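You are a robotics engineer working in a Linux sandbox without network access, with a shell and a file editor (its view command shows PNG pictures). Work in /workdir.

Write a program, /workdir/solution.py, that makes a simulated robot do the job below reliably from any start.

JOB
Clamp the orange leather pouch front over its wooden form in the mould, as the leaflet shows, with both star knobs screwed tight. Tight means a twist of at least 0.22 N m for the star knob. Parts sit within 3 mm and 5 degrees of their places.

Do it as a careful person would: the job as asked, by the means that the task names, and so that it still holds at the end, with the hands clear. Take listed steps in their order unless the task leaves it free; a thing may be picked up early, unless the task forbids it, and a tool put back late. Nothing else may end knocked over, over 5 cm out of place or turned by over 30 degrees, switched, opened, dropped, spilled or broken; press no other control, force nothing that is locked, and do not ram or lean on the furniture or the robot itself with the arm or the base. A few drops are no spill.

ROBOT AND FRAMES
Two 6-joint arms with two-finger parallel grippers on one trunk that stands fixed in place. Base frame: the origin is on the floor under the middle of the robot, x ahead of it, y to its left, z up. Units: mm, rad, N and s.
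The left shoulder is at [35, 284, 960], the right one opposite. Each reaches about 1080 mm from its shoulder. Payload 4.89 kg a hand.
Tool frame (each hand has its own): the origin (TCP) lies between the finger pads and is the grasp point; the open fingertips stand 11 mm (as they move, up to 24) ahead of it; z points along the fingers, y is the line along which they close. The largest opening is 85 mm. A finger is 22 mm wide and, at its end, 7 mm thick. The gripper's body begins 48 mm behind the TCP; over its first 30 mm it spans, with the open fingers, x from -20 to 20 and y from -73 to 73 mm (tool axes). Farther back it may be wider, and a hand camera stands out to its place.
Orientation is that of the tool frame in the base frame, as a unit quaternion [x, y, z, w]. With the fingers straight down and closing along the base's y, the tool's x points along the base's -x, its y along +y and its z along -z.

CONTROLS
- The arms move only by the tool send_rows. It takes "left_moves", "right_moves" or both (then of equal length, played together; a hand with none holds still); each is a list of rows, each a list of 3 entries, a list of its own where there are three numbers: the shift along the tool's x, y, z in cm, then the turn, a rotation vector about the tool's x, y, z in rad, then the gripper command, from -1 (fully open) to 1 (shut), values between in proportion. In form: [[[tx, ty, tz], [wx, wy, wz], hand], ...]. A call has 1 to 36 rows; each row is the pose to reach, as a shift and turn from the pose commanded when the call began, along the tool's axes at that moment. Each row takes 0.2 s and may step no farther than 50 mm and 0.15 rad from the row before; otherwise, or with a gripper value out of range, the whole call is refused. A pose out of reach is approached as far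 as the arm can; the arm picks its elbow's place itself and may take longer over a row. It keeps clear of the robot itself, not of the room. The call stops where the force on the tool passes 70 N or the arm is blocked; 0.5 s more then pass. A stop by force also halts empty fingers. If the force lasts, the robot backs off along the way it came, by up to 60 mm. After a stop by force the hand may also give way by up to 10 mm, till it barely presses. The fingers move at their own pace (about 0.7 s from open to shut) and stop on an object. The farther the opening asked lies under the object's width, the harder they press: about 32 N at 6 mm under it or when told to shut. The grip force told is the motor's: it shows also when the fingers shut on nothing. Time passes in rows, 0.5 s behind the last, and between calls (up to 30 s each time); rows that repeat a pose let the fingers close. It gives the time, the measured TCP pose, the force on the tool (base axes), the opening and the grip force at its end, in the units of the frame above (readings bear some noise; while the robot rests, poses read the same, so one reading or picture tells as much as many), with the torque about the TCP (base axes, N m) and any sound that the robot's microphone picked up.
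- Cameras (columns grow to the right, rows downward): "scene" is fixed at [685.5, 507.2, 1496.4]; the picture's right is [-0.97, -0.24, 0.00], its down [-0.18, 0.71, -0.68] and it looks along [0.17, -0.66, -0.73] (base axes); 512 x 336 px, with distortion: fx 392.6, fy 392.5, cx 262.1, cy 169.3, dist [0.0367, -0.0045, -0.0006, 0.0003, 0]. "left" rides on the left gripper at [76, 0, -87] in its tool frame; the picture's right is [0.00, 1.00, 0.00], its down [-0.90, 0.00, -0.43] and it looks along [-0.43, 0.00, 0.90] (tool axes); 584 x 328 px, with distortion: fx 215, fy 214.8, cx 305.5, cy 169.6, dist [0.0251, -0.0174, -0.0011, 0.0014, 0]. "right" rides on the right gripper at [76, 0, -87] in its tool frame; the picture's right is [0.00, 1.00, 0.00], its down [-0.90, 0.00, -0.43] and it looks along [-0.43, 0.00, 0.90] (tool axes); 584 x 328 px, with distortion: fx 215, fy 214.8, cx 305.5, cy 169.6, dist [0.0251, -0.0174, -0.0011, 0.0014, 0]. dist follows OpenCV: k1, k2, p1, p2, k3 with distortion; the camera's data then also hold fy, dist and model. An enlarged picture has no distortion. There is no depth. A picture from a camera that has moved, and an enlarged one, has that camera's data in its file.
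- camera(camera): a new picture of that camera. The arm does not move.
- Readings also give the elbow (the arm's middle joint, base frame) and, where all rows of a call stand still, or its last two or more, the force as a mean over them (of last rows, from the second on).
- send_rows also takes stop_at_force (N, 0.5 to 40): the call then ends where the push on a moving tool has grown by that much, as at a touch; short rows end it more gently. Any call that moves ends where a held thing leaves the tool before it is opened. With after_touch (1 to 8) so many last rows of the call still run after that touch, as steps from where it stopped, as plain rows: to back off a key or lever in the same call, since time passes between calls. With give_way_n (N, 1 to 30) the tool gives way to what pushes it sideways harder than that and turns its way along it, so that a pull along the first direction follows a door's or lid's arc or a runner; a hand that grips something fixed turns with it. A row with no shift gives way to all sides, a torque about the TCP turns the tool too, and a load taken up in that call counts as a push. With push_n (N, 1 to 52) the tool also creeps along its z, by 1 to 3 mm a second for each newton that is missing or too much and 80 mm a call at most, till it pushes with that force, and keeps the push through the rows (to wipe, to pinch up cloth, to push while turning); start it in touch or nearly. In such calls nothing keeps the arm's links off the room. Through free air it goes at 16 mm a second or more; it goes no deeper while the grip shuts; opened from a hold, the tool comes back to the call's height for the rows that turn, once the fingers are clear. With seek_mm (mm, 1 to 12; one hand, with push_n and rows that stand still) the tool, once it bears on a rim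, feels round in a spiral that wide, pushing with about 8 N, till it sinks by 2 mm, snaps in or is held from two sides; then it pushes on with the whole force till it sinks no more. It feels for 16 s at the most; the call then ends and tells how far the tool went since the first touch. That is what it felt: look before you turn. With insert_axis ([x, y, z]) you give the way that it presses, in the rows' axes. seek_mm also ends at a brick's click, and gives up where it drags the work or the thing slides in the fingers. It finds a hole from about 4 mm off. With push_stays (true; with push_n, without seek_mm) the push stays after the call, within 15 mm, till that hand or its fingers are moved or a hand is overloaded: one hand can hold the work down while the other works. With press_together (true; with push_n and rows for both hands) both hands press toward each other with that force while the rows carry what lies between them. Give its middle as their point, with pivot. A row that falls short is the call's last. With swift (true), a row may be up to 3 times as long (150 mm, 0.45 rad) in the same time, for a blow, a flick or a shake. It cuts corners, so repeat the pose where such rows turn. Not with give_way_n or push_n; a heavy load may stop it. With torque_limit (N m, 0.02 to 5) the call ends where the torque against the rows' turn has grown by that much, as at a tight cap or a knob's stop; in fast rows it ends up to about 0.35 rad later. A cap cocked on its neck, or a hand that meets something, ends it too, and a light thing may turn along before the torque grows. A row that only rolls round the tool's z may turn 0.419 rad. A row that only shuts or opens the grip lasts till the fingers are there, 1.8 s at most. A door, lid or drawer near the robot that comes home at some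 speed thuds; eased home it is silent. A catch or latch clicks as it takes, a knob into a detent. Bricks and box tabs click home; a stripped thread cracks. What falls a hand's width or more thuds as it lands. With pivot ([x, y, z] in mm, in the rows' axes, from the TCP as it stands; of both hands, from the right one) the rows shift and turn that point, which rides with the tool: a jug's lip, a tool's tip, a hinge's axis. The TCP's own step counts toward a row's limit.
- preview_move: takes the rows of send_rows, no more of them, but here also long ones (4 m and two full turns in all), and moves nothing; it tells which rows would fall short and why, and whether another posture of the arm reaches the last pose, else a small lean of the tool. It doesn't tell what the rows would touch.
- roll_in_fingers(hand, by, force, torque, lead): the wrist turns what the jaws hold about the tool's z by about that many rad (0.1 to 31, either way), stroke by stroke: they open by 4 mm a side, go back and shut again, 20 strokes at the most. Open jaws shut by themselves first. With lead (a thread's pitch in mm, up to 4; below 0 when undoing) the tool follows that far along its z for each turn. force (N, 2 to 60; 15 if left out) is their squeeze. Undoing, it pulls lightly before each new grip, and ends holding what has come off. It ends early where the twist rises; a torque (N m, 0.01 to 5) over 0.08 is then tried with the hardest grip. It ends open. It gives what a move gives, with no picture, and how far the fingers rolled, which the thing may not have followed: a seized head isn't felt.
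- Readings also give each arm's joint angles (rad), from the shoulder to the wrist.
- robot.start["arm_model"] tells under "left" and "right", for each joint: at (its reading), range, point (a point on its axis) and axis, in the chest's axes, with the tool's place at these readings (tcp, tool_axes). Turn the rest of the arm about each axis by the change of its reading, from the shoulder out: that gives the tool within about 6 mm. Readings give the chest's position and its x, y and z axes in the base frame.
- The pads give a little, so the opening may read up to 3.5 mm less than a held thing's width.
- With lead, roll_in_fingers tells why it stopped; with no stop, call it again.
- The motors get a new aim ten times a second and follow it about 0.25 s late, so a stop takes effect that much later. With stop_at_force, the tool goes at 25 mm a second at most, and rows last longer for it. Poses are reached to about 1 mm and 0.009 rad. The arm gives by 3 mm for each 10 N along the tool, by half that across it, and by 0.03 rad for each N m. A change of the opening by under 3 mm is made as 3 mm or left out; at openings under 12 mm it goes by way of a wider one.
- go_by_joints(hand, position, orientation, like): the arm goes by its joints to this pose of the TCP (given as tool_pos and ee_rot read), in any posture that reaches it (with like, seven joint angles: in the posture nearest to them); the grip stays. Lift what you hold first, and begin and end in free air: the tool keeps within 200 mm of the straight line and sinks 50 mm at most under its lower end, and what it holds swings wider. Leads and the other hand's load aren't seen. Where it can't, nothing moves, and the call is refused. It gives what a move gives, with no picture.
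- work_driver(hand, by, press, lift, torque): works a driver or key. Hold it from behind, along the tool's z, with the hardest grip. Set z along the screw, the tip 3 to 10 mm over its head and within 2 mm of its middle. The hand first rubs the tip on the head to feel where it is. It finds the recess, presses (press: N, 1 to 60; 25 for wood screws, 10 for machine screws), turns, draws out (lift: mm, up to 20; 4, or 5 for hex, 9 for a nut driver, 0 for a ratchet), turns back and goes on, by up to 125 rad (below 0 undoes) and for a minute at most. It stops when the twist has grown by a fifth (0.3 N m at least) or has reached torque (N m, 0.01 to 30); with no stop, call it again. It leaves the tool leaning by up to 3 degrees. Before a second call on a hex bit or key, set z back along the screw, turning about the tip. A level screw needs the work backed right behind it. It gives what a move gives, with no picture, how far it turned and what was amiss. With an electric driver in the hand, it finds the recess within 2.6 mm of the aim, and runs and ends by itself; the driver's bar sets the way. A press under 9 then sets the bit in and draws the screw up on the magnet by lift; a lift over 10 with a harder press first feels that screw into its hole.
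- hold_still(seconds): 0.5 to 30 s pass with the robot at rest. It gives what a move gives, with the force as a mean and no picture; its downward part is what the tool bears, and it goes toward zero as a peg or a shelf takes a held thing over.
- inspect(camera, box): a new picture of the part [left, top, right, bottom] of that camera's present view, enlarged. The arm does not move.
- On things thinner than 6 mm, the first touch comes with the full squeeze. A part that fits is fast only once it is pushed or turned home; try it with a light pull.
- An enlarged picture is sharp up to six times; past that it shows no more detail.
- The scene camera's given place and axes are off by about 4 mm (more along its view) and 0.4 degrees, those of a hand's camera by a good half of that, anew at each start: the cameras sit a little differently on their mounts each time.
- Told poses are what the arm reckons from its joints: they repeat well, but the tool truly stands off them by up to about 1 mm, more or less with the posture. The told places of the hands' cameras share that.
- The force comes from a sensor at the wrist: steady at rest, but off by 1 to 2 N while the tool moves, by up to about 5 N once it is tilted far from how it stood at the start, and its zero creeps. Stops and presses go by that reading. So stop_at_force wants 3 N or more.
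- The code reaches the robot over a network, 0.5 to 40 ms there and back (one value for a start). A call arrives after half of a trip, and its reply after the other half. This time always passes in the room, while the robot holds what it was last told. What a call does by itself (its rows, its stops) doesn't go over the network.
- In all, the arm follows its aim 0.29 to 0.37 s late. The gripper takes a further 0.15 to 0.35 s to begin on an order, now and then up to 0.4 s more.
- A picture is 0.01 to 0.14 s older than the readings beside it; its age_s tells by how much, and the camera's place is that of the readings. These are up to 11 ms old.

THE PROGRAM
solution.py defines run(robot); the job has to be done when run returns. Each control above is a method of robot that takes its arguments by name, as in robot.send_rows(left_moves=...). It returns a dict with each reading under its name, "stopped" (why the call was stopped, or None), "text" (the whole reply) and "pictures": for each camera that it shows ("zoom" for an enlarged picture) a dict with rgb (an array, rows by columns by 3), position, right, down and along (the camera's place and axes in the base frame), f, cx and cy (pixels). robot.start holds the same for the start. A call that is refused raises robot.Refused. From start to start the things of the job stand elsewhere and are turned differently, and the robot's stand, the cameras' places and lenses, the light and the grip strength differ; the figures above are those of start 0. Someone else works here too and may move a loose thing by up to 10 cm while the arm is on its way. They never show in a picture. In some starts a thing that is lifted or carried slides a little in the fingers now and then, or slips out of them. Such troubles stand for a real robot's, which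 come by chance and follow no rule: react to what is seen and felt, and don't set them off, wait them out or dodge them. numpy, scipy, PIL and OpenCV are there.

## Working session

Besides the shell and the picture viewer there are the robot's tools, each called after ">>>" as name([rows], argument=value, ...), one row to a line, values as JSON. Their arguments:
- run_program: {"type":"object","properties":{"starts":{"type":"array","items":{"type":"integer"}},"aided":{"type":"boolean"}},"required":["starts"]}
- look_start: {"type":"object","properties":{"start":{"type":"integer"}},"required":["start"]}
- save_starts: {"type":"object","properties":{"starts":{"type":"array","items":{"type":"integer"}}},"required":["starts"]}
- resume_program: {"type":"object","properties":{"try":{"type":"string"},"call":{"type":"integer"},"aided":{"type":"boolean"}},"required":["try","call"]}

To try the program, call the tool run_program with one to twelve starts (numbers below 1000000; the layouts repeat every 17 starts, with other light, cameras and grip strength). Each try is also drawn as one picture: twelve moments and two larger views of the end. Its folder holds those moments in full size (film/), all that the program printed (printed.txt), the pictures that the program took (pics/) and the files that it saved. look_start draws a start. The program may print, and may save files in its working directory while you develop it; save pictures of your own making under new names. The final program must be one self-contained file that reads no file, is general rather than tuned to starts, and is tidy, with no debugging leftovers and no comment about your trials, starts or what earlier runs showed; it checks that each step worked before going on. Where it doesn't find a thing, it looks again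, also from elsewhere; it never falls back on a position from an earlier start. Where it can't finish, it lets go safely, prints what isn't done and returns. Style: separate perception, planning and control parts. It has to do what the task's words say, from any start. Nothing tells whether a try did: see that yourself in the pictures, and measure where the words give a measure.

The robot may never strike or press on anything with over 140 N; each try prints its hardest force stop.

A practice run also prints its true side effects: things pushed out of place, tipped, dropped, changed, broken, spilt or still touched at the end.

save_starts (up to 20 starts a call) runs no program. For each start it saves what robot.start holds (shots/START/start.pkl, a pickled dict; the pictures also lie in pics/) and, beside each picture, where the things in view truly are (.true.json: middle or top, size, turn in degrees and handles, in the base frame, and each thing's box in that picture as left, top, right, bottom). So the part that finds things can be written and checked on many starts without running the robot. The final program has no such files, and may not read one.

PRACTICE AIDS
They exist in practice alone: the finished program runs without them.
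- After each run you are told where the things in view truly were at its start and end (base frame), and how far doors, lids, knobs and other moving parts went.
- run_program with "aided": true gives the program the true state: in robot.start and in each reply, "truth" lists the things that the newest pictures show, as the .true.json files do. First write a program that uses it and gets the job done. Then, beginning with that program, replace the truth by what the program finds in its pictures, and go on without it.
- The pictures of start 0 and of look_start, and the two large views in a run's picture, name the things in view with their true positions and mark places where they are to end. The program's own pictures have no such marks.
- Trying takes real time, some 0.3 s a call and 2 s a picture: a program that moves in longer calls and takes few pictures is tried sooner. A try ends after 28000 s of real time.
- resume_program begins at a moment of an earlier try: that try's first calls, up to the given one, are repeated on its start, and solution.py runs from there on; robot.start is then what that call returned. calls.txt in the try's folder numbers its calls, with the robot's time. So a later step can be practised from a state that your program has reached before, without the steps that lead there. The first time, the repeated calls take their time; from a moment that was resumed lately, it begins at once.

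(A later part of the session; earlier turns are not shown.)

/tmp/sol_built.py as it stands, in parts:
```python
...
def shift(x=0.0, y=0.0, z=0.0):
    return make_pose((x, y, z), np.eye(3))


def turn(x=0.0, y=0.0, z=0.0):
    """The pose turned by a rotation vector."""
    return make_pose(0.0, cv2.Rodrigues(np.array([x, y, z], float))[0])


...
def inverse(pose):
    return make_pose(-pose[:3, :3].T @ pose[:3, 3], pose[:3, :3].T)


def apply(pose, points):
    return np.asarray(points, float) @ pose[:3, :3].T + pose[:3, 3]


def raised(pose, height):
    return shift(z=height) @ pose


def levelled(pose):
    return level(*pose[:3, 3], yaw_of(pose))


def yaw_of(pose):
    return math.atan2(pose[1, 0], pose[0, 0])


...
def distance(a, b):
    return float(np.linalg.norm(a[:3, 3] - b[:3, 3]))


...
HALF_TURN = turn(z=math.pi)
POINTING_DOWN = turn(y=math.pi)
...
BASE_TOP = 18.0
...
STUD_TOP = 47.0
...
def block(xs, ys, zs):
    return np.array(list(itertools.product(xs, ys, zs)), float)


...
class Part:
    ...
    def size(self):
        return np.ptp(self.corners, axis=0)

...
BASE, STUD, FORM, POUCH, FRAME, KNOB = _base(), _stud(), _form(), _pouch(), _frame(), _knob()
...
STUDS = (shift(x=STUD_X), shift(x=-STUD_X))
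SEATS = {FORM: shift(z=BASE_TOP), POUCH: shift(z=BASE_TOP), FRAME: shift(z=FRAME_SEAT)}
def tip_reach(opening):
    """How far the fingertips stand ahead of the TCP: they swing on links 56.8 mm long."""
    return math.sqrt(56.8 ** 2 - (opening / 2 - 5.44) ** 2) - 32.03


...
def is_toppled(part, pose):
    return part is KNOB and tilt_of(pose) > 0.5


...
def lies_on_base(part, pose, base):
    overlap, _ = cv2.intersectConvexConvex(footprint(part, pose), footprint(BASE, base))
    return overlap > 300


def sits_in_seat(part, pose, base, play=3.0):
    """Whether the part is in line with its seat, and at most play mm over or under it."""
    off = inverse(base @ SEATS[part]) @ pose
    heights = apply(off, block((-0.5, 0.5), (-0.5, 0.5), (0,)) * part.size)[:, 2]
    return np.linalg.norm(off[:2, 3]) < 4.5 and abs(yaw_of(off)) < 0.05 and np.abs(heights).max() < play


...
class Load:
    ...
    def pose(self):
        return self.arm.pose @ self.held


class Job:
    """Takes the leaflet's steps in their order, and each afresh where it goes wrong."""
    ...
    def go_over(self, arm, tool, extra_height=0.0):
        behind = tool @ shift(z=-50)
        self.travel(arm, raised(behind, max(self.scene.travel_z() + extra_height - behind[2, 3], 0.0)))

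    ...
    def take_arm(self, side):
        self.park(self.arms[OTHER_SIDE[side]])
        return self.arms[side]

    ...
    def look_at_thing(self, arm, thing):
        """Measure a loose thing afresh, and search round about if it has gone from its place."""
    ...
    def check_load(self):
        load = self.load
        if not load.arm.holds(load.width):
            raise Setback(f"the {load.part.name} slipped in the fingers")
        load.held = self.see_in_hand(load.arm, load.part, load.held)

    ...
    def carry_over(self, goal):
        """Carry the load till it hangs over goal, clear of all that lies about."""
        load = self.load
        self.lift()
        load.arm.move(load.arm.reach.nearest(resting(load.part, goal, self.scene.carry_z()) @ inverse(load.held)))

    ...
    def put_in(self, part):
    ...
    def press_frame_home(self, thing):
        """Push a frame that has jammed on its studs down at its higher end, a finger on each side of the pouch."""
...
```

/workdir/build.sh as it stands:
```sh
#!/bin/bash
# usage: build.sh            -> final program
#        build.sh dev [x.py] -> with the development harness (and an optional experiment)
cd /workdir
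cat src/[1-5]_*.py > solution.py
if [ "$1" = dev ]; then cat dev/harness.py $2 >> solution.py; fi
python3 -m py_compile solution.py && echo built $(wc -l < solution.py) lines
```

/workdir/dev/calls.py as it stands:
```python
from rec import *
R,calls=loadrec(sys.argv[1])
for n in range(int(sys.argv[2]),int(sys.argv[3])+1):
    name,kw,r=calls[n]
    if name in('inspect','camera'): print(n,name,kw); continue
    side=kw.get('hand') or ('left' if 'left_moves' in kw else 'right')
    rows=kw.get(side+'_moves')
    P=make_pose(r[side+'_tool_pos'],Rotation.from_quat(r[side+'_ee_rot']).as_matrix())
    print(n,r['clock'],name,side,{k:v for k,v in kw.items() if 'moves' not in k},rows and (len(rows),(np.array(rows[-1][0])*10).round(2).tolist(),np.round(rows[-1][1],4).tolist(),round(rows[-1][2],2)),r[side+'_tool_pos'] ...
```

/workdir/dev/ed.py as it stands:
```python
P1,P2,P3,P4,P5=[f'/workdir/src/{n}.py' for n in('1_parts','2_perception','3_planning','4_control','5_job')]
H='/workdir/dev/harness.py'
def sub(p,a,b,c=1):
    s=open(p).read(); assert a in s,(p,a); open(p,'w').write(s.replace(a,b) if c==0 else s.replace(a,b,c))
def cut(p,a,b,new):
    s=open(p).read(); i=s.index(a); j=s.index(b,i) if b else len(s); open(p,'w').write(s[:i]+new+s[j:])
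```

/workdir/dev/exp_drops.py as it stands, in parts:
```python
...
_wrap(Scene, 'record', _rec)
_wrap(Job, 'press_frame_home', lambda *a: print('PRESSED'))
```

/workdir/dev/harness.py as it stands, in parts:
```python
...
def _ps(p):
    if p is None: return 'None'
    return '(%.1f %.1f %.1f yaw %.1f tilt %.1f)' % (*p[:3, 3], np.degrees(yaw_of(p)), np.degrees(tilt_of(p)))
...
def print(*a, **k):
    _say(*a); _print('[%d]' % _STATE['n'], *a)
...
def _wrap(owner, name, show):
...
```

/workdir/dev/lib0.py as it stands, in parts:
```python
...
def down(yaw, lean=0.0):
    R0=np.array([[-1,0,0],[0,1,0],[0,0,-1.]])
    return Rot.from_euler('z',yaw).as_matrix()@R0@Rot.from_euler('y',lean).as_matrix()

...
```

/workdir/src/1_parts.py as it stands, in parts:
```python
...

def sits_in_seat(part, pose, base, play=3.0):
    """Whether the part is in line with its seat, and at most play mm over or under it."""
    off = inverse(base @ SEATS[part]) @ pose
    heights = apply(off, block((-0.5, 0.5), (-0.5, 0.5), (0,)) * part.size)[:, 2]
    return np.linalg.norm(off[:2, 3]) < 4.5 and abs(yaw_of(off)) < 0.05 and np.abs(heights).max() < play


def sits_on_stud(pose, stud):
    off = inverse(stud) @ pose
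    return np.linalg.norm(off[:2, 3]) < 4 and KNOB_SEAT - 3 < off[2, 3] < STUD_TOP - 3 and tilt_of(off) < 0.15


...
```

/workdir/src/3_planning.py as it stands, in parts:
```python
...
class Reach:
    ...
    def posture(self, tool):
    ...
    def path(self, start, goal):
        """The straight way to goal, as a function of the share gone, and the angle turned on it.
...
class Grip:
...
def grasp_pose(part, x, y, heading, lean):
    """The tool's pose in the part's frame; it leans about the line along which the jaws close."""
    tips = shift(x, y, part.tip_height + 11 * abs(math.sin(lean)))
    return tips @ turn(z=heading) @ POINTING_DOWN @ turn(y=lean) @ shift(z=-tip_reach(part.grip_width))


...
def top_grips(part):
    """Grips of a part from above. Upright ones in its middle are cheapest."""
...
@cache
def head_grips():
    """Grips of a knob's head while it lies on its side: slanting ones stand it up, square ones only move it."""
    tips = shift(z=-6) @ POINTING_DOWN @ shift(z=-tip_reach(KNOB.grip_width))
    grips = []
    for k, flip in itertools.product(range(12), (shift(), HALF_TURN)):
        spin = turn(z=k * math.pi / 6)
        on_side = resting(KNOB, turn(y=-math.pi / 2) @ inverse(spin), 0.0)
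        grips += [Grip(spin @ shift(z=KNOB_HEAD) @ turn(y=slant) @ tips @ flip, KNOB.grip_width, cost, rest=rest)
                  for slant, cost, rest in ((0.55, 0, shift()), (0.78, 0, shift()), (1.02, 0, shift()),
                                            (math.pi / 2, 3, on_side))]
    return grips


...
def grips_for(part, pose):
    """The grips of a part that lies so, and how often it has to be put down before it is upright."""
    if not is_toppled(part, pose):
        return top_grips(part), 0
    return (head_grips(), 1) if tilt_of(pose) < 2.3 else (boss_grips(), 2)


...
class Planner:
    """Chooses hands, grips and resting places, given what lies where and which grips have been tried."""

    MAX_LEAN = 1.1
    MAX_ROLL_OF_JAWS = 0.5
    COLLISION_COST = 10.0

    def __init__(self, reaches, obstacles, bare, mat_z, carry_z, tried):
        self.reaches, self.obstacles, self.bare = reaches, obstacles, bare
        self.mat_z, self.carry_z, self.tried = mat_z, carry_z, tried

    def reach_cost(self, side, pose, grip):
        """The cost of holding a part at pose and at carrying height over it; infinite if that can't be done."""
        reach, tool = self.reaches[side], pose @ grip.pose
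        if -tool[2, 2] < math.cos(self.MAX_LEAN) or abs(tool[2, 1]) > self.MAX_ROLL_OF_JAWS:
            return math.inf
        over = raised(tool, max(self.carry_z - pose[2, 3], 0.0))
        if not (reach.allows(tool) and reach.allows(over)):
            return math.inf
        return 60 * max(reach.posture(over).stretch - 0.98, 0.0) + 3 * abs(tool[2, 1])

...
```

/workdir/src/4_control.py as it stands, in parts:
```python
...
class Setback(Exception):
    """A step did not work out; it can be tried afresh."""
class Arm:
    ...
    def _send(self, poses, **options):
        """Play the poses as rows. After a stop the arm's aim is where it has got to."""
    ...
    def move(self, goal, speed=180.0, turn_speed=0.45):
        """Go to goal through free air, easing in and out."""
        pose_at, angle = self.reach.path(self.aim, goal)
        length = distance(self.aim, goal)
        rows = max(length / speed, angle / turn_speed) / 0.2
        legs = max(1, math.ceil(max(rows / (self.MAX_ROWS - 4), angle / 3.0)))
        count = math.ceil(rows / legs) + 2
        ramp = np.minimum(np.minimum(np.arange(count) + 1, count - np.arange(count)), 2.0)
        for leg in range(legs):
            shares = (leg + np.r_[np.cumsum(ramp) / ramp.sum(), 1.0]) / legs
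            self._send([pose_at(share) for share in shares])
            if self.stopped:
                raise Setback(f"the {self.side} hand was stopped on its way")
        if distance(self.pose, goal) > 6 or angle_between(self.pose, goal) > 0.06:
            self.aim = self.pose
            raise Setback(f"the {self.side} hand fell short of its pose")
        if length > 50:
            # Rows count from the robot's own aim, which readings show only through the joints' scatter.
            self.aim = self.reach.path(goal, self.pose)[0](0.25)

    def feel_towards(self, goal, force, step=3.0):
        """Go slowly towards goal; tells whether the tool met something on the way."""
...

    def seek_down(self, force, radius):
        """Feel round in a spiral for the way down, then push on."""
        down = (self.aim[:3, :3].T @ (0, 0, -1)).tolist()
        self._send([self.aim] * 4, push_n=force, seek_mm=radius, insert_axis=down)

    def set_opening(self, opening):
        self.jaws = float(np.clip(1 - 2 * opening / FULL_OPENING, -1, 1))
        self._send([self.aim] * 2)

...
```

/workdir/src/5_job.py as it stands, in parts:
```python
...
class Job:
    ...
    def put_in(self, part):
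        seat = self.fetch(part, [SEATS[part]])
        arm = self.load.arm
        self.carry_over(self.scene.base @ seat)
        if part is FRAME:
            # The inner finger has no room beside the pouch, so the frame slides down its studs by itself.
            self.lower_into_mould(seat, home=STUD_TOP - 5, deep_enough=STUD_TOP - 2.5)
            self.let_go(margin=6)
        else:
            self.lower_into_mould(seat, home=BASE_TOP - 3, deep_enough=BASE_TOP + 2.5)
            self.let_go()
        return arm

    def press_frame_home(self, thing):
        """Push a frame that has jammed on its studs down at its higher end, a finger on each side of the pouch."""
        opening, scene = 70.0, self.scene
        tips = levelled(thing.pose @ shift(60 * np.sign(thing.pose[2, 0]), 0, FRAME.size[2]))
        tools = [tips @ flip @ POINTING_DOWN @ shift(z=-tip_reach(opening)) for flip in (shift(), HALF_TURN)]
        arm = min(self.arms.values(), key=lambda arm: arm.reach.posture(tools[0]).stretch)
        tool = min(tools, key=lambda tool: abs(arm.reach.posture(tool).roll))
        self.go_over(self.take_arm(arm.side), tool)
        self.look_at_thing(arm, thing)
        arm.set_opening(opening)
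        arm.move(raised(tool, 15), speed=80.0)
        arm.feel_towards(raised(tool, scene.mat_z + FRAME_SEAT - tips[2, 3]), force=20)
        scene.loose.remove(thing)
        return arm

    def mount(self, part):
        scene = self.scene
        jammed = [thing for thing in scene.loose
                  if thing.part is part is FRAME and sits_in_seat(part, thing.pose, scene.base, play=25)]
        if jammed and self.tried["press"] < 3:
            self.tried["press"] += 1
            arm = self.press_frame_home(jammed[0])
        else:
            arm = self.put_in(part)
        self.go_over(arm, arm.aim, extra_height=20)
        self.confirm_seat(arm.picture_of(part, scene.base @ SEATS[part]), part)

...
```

```bash
cd /workdir && for s in 3 8 10 13 15; do echo "== $s"; cut -c1-170 runs/016_start$s/printed.txt | head -24; done
```

```text
== 3
[25] FAULT form way 0.72 (-4.4 49.9 63.2 yaw -25.0 tilt 0.4)
[27] Setback: dropped on purpose.
[39]    on mould: form (-5.7 51.5 19.8 yaw -25.2 tilt 0.0)
[53] Setback: the part slipped out of the fingers.
[65]    on mould: form (-18.6 -54.1 20.8 yaw -18.5 tilt 0.0)
[79] Setback: the part slipped out of the fingers.
[92]    on mould: form (-23.7 64.8 14.7 yaw -0.1 tilt 32.4)
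[94] Setback: the form is out of reach.
[102]    on mould: form (-23.7 64.8 14.7 yaw -0.1 tilt 32.4)
[104] Setback: the form is out of reach.
[112]    on mould: form (-23.8 64.9 14.9 yaw -0.1 tilt 32.5)
[114] Setback: the form is out of reach.
[122]    on mould: form (-23.7 64.8 14.7 yaw -0.1 tilt 32.5)
[124] Setback: the form is out of reach.
[132]    on mould: form (-23.7 64.8 14.7 yaw -0.1 tilt 32.5)
[134] Setback: the form is out of reach.
[142]    on mould: form (-23.7 64.9 14.8 yaw -0.1 tilt 32.4)
[144] Setback: the form is out of reach.
[152]    on mould: form (-23.7 64.8 14.7 yaw -0.1 tilt 32.4)
[154] Setback: the form is out of reach.
[162]    on mould: form (-23.8 64.9 14.9 yaw -0.1 tilt 32.5)
[164] Setback: the form is out of reach.
[172]    on mould: form (-23.8 64.9 14.9 yaw -0.1 tilt 32.5)
[174] Setback: the form is out of reach.
== 8
[26] FAULT form way 0.67 (78.4 -4.2 63.0 yaw -3.8 tilt 0.2)
[28] Setback: dropped on purpose.
solution.py:621: RuntimeWarning: Mean of empty slice.
  return points[shown], pixels[shown], along[shown, ::-1] * (1, -1), printed[shown], shown.mean()
numpy/_core/_methods.py:144: RuntimeWarning: invalid value encountered in s
  ret = ret.dtype.type(ret / rcount)
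[41]    on mould: form (75.8 -15.8 34.9 yaw -17.3 tilt 39.9)
[44] Setback: the form is out of reach.
[53]    on mould: form (75.7 -15.8 34.7 yaw -17.3 tilt 39.8)
[56] Setback: the form is out of reach.
[65]    on mould: form (75.6 -16.0 34.4 yaw -17.5 tilt 39.8)
[67] Setback: the form is out of reach.
[76]    on mould: form (75.7 -15.8 34.6 yaw -17.3 tilt 39.8)
[79] Setback: the form is out of reach.
[88]    on mould: form (75.7 -15.8 34.7 yaw -17.3 tilt 39.8)
[91] Setback: the form is out of reach.
[100]    on mould: form (75.7 -15.8 34.7 yaw -17.3 tilt 39.8)
[102] Setback: the form is out of reach.
[111]    on mould: form (75.7 -15.8 34.7 yaw -17.3 tilt 39.8)
[114] Setback: the form is out of reach.
[123]    on mould: form (75.6 -16.0 34.4 yaw -17.4 tilt 39.8)
[125] Setback: the form is out of reach.
[134]    on mould: form (75.7 -15.8 34.7 yaw -17.4 tilt 39.8)
[137] Setback: the form is out of reach.
== 10
[26] FAULT form hover (-0.5 -2.8 57.9 yaw 0.3 tilt 0.3)
[28] Setback: dropped on purpose.
[41]    on mould: form (0.4 -4.2 30.4 yaw 6.3 tilt 34.5)
[43] Setback: the form is out of reach.
[51]    on mould: form (0.5 -4.3 30.3 yaw 6.3 tilt 34.5)
[53] Setback: the form is out of reach.
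[64]    on mould: form (-0.7 -5.1 32.7 yaw 5.9 tilt 34.4)
[66] Setback: the form is out of reach.
[74]    on mould: form (0.5 -4.3 30.3 yaw 6.3 tilt 34.5)
[76] Setback: the form is out of reach.
[84]    on mould: form (0.5 -4.3 30.5 yaw 6.3 tilt 34.6)
[86] Setback: the form is out of reach.
[95]    on mould: form (0.5 -4.3 30.3 yaw 6.3 tilt 34.6)
[97] Setback: the form is out of reach.
[107]    on mould: form (-0.9 -5.0 32.7 yaw 5.9 tilt 34.4)
[109] Setback: the form is out of reach.
[119]    on mould: form (-0.9 -5.0 32.7 yaw 5.9 tilt 34.4)
[121] Setback: the form is out of reach.
[130]    on mould: form (0.4 -4.2 30.2 yaw 6.3 tilt 34.6)
[132] Setback: the form is out of reach.
[141]    on mould: form (0.5 -4.3 30.3 yaw 6.3 tilt 34.5)
[143] Setback: the form is out of reach.
[151]    on mould: form (0.5 -4.2 30.4 yaw 6.3 tilt 34.6)
[153] Setback: the form is out of reach.
== 13
[28] FAULT form hover (5.1 2.3 57.4 yaw -0.0 tilt 0.1)
[30] Setback: dropped on purpose.
[47]    on mould: form (-0.7 5.6 30.8 yaw 4.8 tilt 27.4)
[105] FAULT pouch front hover (-0.6 1.4 57.9 yaw 0.5 tilt 0.2)
[107] Setback: dropped on purpose.
[118]    on mould: pouch front (3.2 -5.4 23.7 yaw 0.8 tilt 1.6)
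[153] Setback: the part slipped out of the fingers.
[164]    on mould: pouch front (3.1 -4.3 23.8 yaw 0.4 tilt 1.6)
[179] Setback: the part slipped out of the fingers.
[190]    on mould: pouch front (-39.5 -87.4 13.5 yaw 0.7 tilt 12.3)
[248] FAULT clamp frame hover (-2.8 1.1 58.1 yaw -0.5 tilt 0.1)
[250] Setback: dropped on purpose.
[263]    on mould: clamp frame (-0.1 4.2 45.1 yaw -0.7 tilt 31.9)
[265] Setback: the clamp frame is out of reach.
[274]    on mould: clamp frame (-0.1 4.2 45.1 yaw -0.7 tilt 31.8)
[276] Setback: the clamp frame is out of reach.
[285]    on mould: clamp frame (-0.2 4.1 45.1 yaw -0.7 tilt 31.9)
[287] Setback: the clamp frame is out of reach.
[296]    on mould: clamp frame (-0.2 4.1 45.1 yaw -0.7 tilt 31.9)
[298] Setback: the clamp frame is out of reach.
[307]    on mould: clamp frame (-0.2 4.1 45.1 yaw -0.7 tilt 31.9)
[309] Setback: the clamp frame is out of reach.
[318]    on mould: clamp frame (-0.1 4.2 45.1 yaw -0.7 tilt 31.8)
[320] Setback: the clamp frame is out of reach.
== 15
[23] Setback: the part slipped out of the fingers.
[46] Setback: the form is not to be seen in the fingers.
[55] Setback: the form is no longer where it was.
[71] FAULT form hover (2.3 3.1 58.5 yaw 0.4 tilt 0.1)
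[73] Setback: dropped on purpose.
[89]    on mould: form (5.9 13.7 31.6 yaw -1.0 tilt 23.0)
[145] FAULT pouch front way 0.77 (43.6 35.6 61.9 yaw -32.0 tilt 0.3)
[147] Setback: dropped on purpose.
[158]    on mould: pouch front (50.7 49.2 23.0 yaw -19.1 tilt 27.4)
[214] FAULT clamp frame hover (-1.3 -1.5 57.9 yaw -1.4 tilt 0.2)
[216] Setback: dropped on purpose.
[227]    on mould: clamp frame (-0.4 -1.4 34.3 yaw -1.1 tilt 8.7)
[235] Setback: the fingers met something on the way down to the clamp frame.
[242] Setback: the fingers met something on the way down to the clamp frame.
[250] Setback: the fingers met something on the way down to the clamp frame.
[257] Setback: the fingers met something on the way down to the clamp frame.
[265] Setback: the fingers met something on the way down to the clamp frame.
[272] Setback: the fingers met something on the way down to the clamp frame.
[280] Setback: the fingers met something on the way down to the clamp frame.
[287] Setback: the fingers met something on the way down to the clamp frame.
[294] Setback: the fingers met something on the way down to the clamp frame.
[302] Setback: the fingers met something on the way down to the clamp frame.
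[305] Not done: the clamp frame is not in the mould; 2 of the 2 star knobs not screwed tight.
```

```bash
cd /workdir && python3 dev/calls.py runs/016_start6 124 131 2>&1 | cut -c1-330; grep -n "^\[12[0-9]\|^\[13[01]" runs/016_start6/log.txt | cut -c1-250; echo; grep -n "^\[23[0-9]" runs/016_start1/log.txt | cut -c1-250; echo;  grep -n "^\[ 4[0-9]" runs/016_start15/log.txt | cut -c1-250; cat dev/rec.py dev/t6.py
```

```text
Traceback (most recent call last):
  File "/workdir/dev/calls.py", line 2, in <module>
    R,calls=loadrec(sys.argv[1])
            ~~~~~~~^^^^^^^^^^^^^
  File "/workdir/dev/rec.py", line 3, in loadrec
    R=pickle.load(open(f'/workdir/runs/{run}/rec.pkl','rb'))
                  ~~~~^^^^^^^^^^^^^^^^^^^^^^^^^^^^^^^^^^^^^
FileNotFoundError: [Errno 2] No such file or directory: '/workdir/runs/runs/016_start6/rec.pkl'
63:[121  199.2]   held pouch front tool-in-part [ 0.1 -0.  27. ] change [-0.2  0.5  0.3] rot [-0.6 -0.2  0. ]
64:[124  203.1]   held pouch front tool-in-part [ 0.2  0.8 27.6] change [ 0.2  0.  -0.5] rot [ 1.6 -0.5  0.3]
65:[126  207.9]    ~ send_rows right [623.9, -6.0, 799.9] F [0.4, 0.2, 0.7] T [-0.02, 0.05, 0.0] gap 52.5 ['stopped in row 13 (right hand): TOUCH']
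66:[126  207.9]   felt True: part in base frame (0.4 0.0 21.2 yaw -0.3 tilt 0.1) F [0.4 0.2 0.7]
67:[127  225.1]    ~ send_rows right [626.3, -7.6, 798.1] F [-11.3, 12.4, 7.7] T [-0.22, 0.47, -0.03] gap 52.5 ['the right tool went since the first touch: [2.2, -1.7, -0.9]']
68:[127  225.1]   felt seek: part in base frame (-1.6 -1.6 19.4 yaw -0.0 tilt 0.8) F [-11.3  12.4   7.7]
69:[129  228.9] Setback: the right hand fell short of its pose.

113:[231  389.3]   lying star knob guess (808.8 -403.7 749.9 yaw -1.0 tilt 0.0) -> (806.1 -401.9 751.7 yaw 58.0 tilt 0.0)
114:[235  395.6]   held star knob None
115:[235  395.6] Setback: the star knob is not to be seen in the fingers.

23:[ 40   47.6]   mould True (720.7 -57.0 752.1 yaw 24.1 tilt 0.0)
24:[ 42   52.2]   lying form guess (693.9 177.2 752.5 yaw -90.8 tilt 0.0) -> (694.8 178.2 753.8 yaw -90.9 tilt 0.0)
25:[ 46   58.7]   held form None
26:[ 46   58.7] Setback: the form is not to be seen in the fingers.
27:[ 47   61.6] PLAN form right into_mould=True cost 1.01 grasp [-0.  0. 28.] lean 0.00 goal (720.7 -57.0 770.1 yaw 24.1 tilt 0.0)
from dv import *
def loadrec(run):
    R=pickle.load(open(f'/workdir/runs/{run}/rec.pkl','rb'))
    calls=[c for c in R['log'] if not isinstance(c[2],str)]
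    return R,calls
NAMES={p.name:p for p in (BASE,STUD,FORM,POUCH,FRAME,KNOB)}
def getpic(calls,n):
    p=dict(list(calls[n][2]['pictures'].values())[0]); p['rgb']=cv2.imdecode(p['rgb'],1); return p
def gap_at(calls,n):
    side=calls[n][1]['camera']
    for k in range(n,-1,-1):
        if side+'_finger_gap' in calls[k][2]: return calls[k][2][side+'_finger_gap']
def getview(R,calls,n):
    for tag,k,cam,tool,things in R['views']:
        if k==n: return View(getpic(calls,n),cam,tool,gap_at(calls,n)),[(NAMES[a],b) for a,b in things]
    p=getpic(calls,n); side=calls[n][1]['camera']
    st=calls[0][2]; told=inverse(make_pose(st[side+'_tool_pos'],Rotation.from_quat(st[side+'_ee_rot']).as_matrix()))@camera_pose(st['pictures'][side])
    tool=camera_pose(p)@inverse(told); mount=told
    for tag,k,cam,t,things in R['views']:
        if calls[k][1].get('camera')==side: mount=inverse(t)@cam
    return View(p,tool@mount,tool,gap_at(calls,n)),[]
def show(run,ns,cols=2,scale=0.8,colours=False,out='/tmp/o.png'):
    R,calls=loadrec(run); ims=[]
    for n in ns:
        v,things=getview(R,calls,n)
        im=overlay(v,[(p,q,c) for (p,q),c in zip(things,((0,255,255),(255,0,255)))][(0 if len(things)<2 or things[1][1] is None else 1):])
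        cv2.putText(im,str(n),(10,40),0,1.3,(255,255,0),3); ims.append(im)
        if colours: ims.append(cv2.resize(PAL[v.colours],None,fx=2,fy=2,interpolation=0))
    mont(ims,out,cols,scale)
if __name__=='__main__':
    a=sys.argv[1:]; col='-c' in a; a=[x for x in a if x!='-c']
    ns=[int(x) for x in a[1:]]
    k=len(ns)*(2 if col else 1)
    show(a[0],ns,cols=1 if k==1 else 2 if k<=6 or col else 3,scale=0.7 if k<=6 else 0.5,colours=col)
from rec import *
ims=[]
for a in sys.argv[1:]:
    run,n=a.split(':'); n=int(n); R,calls=loadrec(run)
    tag=[t[0] for t in R['views'] if t[1]==n][0]
    v,th=getview(R,calls,n); part,exp=th[0]
    fits=[]
    of=S.best_fit
    def bf(*a,**k):
        r=of(*a,**k); fits.append(r); return r
    S.best_fit=bf; t=time.time()
    r=S.measure_lying(v,part,exp,751.5) if tag=='lying' else S.measure_held(v,part,inverse(v.tool)@exp); S.best_fit=of
    f=fits[-1]
    print(a,tag,pstr(exp),[round(f.support,2) for f in fits],pstr(f.pose),'inview %.2f col %.2f'%(f.in_view,S.colour_share(v,part,f.pose,v.gripper)),r is not None,'%.1fs'%(time.time()-t))
    v.image=np.clip((v.image/255)**0.55*255,0,255)
    im=overlay(v,[(part,f.pose)],scale=3)
    px=v.project(apply(exp,part.corners))*3
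    c=(px.min(0)+px.max(0))/2; h=np.ptp(px,axis=0).max()*0.85
    M=np.array([[250/h,0,250-c[0]*250/h],[0,250/h,250-c[1]*250/h]])
    ims.append(cv2.warpAffine(cv2.GaussianBlur(im,(0,0),max(h/700,.1)),M,(500,500),flags=cv2.INTER_AREA))
mont(ims,'/tmp/o.png',4,1.0)
```

```bash
cd /workdir/dev && python3 calls.py 016_start6 124 133 2>&1 | cut -c1-330; python3 rec.py 016_start1 231 235 && cp /tmp/o.png /tmp/o1.png; python3 rec.py 016_start15 42 46 && cp /tmp/o.png /tmp/o2.png; python3 -c "
import cv2,numpy as np
a=cv2.imread('/tmp/o1.png');b=cv2.imread('/tmp/o2.png')
w=min(a.shape[1],b.shape[1]); cv2.imwrite('/tmp/o.png',np.vstack([a[:,:w],b[:,:w]]))"
```

```text
124 inspect {'camera': 'right', 'box': [192, 42, 413, 319]}
125 204.7 send_rows right {} (4, [-0.13, 0.76, 5.46], [0.0282, 0.0083, 0.0056], 1.0) [623.7, -6.1, 830.3] [ 0.03   -0.0138] yaw -77.51 F [0.1, 0.4, -0.3] T [-0.07, 0.01, 0.01] gap 52.5 q6 -1.34
126 207.9 send_rows right {'stop_at_force': 6} (13, [-0.7, 0.99, 36.98], [0.0, 0.0, -0.0], 1.0) [623.9, -6.0, 799.9] [ 0.0296 -0.011 ] yaw -77.51 F [0.4, 0.2, 0.7] T [-0.02, 0.05, 0.0] gap 52.5 q6 -1.34
127 225.1 send_rows right {'push_n': 10, 'seek_mm': 4, 'insert_axis': [-0.018785132375249203, 0.02681585358297558, 0.9994638706818074]} (4, [0.0, 0.0, 0.0], [0.0, 0.0, 0.0], 1.0) [626.3, -7.6, 798.1] [ 0.0156 -0.0125] yaw -77.18 F [-11.3, 12.4, 7.7] T [-0.22, 0.47, -0.03] gap 52.5 q6 -1.351
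128 227.0 send_rows right {} (2, [0.0, 0.0, 0.0], [0.0, 0.0, 0.0], -0.59) [626.6, -7.7, 798.0] [ 0.0172 -0.0137] yaw -77.09 F [0.5, 0.6, -0.3] T [-0.09, 0.07, 0.0] gap 67.1 q6 -1.353
129 228.9 send_rows right {} (6, [1.06, -0.85, -68.05], [0.0, 0.0, 0.0], -0.59) [629.7, -12.3, 863.3] [ 0.0281 -0.0097] yaw -77.58 F [0.1, 0.1, -0.4] T [-0.03, 0.02, -0.01] gap 67.1 q6 -1.351
130 230.4 send_rows right {} (4, [0.04, -0.07, -2.86], [0.0, 0.0, 0.0], -0.59) [629.9, -12.4, 866.0] [ 0.0281 -0.0097] yaw -77.58 F [0.4, 0.6, -0.9] T [-0.12, 0.06, -0.01] gap 67.1 q6 -1.351
131 231.9 send_rows right {} (2, [0.0, 0.0, 0.0], [0.0, 0.0, 0.0], -1.0) [629.8, -12.4, 866.0] [ 0.0281 -0.0097] yaw -77.58 F [0.4, 0.7, -0.9] T [-0.14, 0.06, -0.02] gap 85.3 q6 -1.351
132 235.9 send_rows right {} (17, [187.46, 33.44, -261.88], [0.1467, -0.1321, 1.7838], -1.0) [630.0, -199.4, 1130.6] [ 0.2029 -0.0014] yaw -179.64 F [0.1, 0.8, -0.7] T [-0.15, -0.01, -0.01] gap 85.3 q6 0.154
133 238.6 send_rows left {} (10, [-160.11, -230.05, -109.72], [-0.001, -0.2, -0.0004], -1.0) [629.9, 200.0, 1130.5] [ 0.197  -0.0024] yaw 179.78 F [-0.6, 0.1, 0.8] T [-0.04, -0.03, 0.01] gap 85.3 q6 0.152
```

View /tmp/o.png

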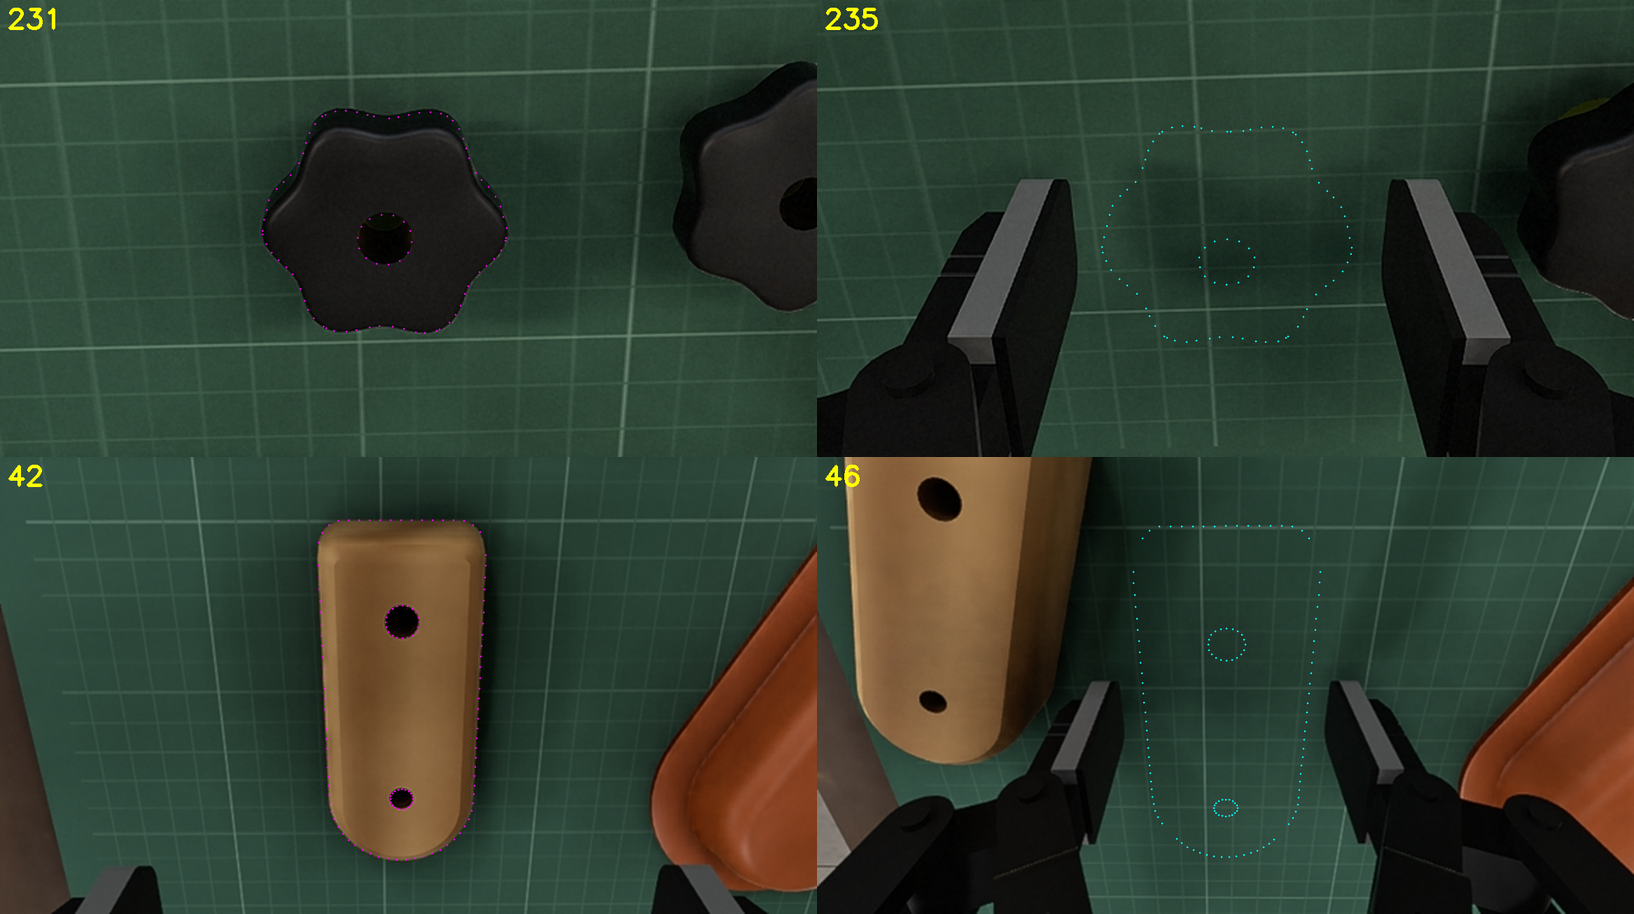

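```bash
cd /workdir && cat > /tmp/e1.py <<'EOF'
import sys; sys.path.insert(0,'/workdir/dev')
from ed import *
sub(P2,"printed[shown], shown.mean()","printed[shown], shown.sum() / max(len(shown), 1)")
sub(P3,"MAX_ROLL_OF_JAWS = 0.5","MAX_ROLL_OF_JAWS = 0.85")
sub(P3,"abs(tool[2, 1]) > self.MAX_ROLL_OF_JAWS","abs(tool[2, 1]) > math.sin(self.MAX_ROLL_OF_JAWS)")
sub(P3,'''@cache
def head_grips():''','''@cache
def end_grips():
    """Grips of the frame's end bars, for when a finger has no room beside the pouch."""
    return [Grip(grasp_pose(FRAME, x, 0, heading, lean), width, 3 + 5 * abs(lean))
            for x, width in ((-80, 50), (79, 52)) for heading in (math.pi / 2, -math.pi / 2) for lean in (0, 0.2, -0.2)]


@cache
def head_grips():''')
sub(P3,'''    if not is_toppled(part, pose):
        return top_grips(part), 0
''','''    if not is_toppled(part, pose):
        return top_grips(part) + (end_grips() if part is FRAME else []), 0
''')
cut(P1,"def sits_in_seat(","def sits_on_stud",'''def sits_in_seat(part, pose, base):
    off = inverse(base @ SEATS[part]) @ pose
    heights = apply(off, block((-0.5, 0.5), (-0.5, 0.5), (0,)) * part.size)[:, 2]
    return np.linalg.norm(off[:2, 3]) < 4.5 and abs(yaw_of(off)) < 0.05 and np.abs(heights).max() < 3


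def hangs_on_stud(frame, base):
    """Whether the frame at this pose is roughly in line with the base and has a hole on its stud."""
    holes = [inverse(base @ stud) @ frame @ stud for stud in STUDS]
    return any(np.linalg.norm(hole[:2, 3]) < 3 and hole[2, 3] < STUD_TOP - 3 and abs(yaw_of(hole)) < 0.3
               for hole in holes)


''')
sub(P4,"distance(self.pose, goal) > 6 or","distance(self.pose, goal) > 10 or")
sub(P4,'''    def seek_down(''','''    def drag_to(self, goal, force):
        """Slide to goal, pushing down on what the fingertips touch."""
        pose_at, _ = self.reach.path(self.aim, goal)
        count = min(math.ceil(distance(self.aim, goal) / 2) + 2, self.MAX_ROWS - 4)
        self._send([pose_at(share) for share in np.r_[0, 0, np.linspace(0, 1, count), 1, 1]], push_n=force)

    def seek_down(''')
sub(P5,"deep_enough=BASE_TOP + 2.5","deep_enough=BASE_TOP + 4")
cut(P5,"    def press_frame_home(","        self.go_over(arm, arm.aim, extra_height=20)",'''    def coax_frame_home(self, thing):
        """Slide the higher end of a frame that hangs on a stud into line, and push it down."""
        opening, seat = 70.0, self.scene.base @ SEATS[FRAME]
        tips = shift(math.copysign(60, thing.pose[2, 0]), 0, FRAME.size[2])
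        hands = [flip @ POINTING_DOWN @ shift(z=-tip_reach(opening)) for flip in (shift(), HALF_TURN)]
        arm = min(self.arms.values(), key=lambda arm: arm.reach.posture(seat @ tips @ hands[0]).stretch)
        hand = min(hands, key=lambda hand: abs(arm.reach.posture(seat @ tips @ hand).roll))
        home = seat @ tips @ hand
        self.go_over(self.take_arm(arm.side), home, extra_height=20)
        self.look_at_thing(arm, thing)
        self.scene.loose.remove(thing)
        touch = levelled(thing.pose @ tips) @ hand
        arm.set_opening(opening)
        arm.move(raised(touch, 15), speed=80.0)
        arm.feel_towards(raised(touch, -5), force=5)
        arm.drag_to(raised(home, arm.aim[2, 3] - home[2, 3]), force=8)
        arm.feel_towards(raised(arm.aim, home[2, 3] - arm.aim[2, 3] - 4), force=15)
        if arm.pose[2, 3] > home[2, 3] + 3:
            arm.seek_down(force=20, radius=3)
        return arm

    def mount(self, part):
        scene = self.scene
        hanging = [thing for thing in scene.loose if thing.part is part is FRAME and hangs_on_stud(thing.pose, scene.base)]
        if hanging and self.tried["coaxing"] < 3:
            self.tried["coaxing"] += 1
            arm = self.coax_frame_home(hanging[0])
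        else:
            arm = self.put_in(part)
''')
EOF
python3 /tmp/e1.py
sed -i "s/press_frame_home/coax_frame_home/" dev/exp_drops.py
cat > dev/exp_frame.py <<'EOF'

MAX_SETBACKS = 14
_init = Job.__init__
def _fast(self, robot):
    _init(self, robot); self.screwing = []
    self.rng = np.random.default_rng(int(abs(self.arms['left'].pose[:3, 3].sum()) * 10) + SEED)
    self.faults = 1
SEED = 1
Job.__init__ = _fast
_fetch = Job.fetch
def _faulty_fetch(self, part, seats):
    seat = _fetch(self, part, seats)
    if self.faults and part is FRAME:
        self.faults -= 1
        rng, load = self.rng, self.load
        goal = self.scene.base @ seat
        self.carry_over(goal)
        stud = STUDS[rng.integers(2)]
        yaw = rng.choice([0.018, 0.03, 0.06, 0.15]) * rng.choice([-1, 1])
        off = stud @ turn(z=yaw) @ inverse(stud)
        for _ in range(2):
            self.check_load()
            load.arm.move(raised(goal @ off, 51 - seat[2, 3]) @ inverse(load.held), speed=60.0)
        print('FAULT', part.name, _ps(inverse(self.scene.base) @ load.pose))
        load.arm.set_opening(load.width + 8); self.load = None
        raise Setback('dropped on purpose')
    return seat
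Job.fetch = _faulty_fetch
def _rec(r, sc, part, pose):
    if lies_on_base(part, pose, sc.base) and any(t.pose is pose for t in sc.loose): print('   on mould:', part.name, _ps(inverse(sc.base) @ pose))
_wrap(Scene, 'record', _rec)
_wrap(Job, 'coax_frame_home', lambda *a: print('COAXED'))
EOF
./build.sh dev dev/exp_frame.py
```

```text
built 1888 lines
```

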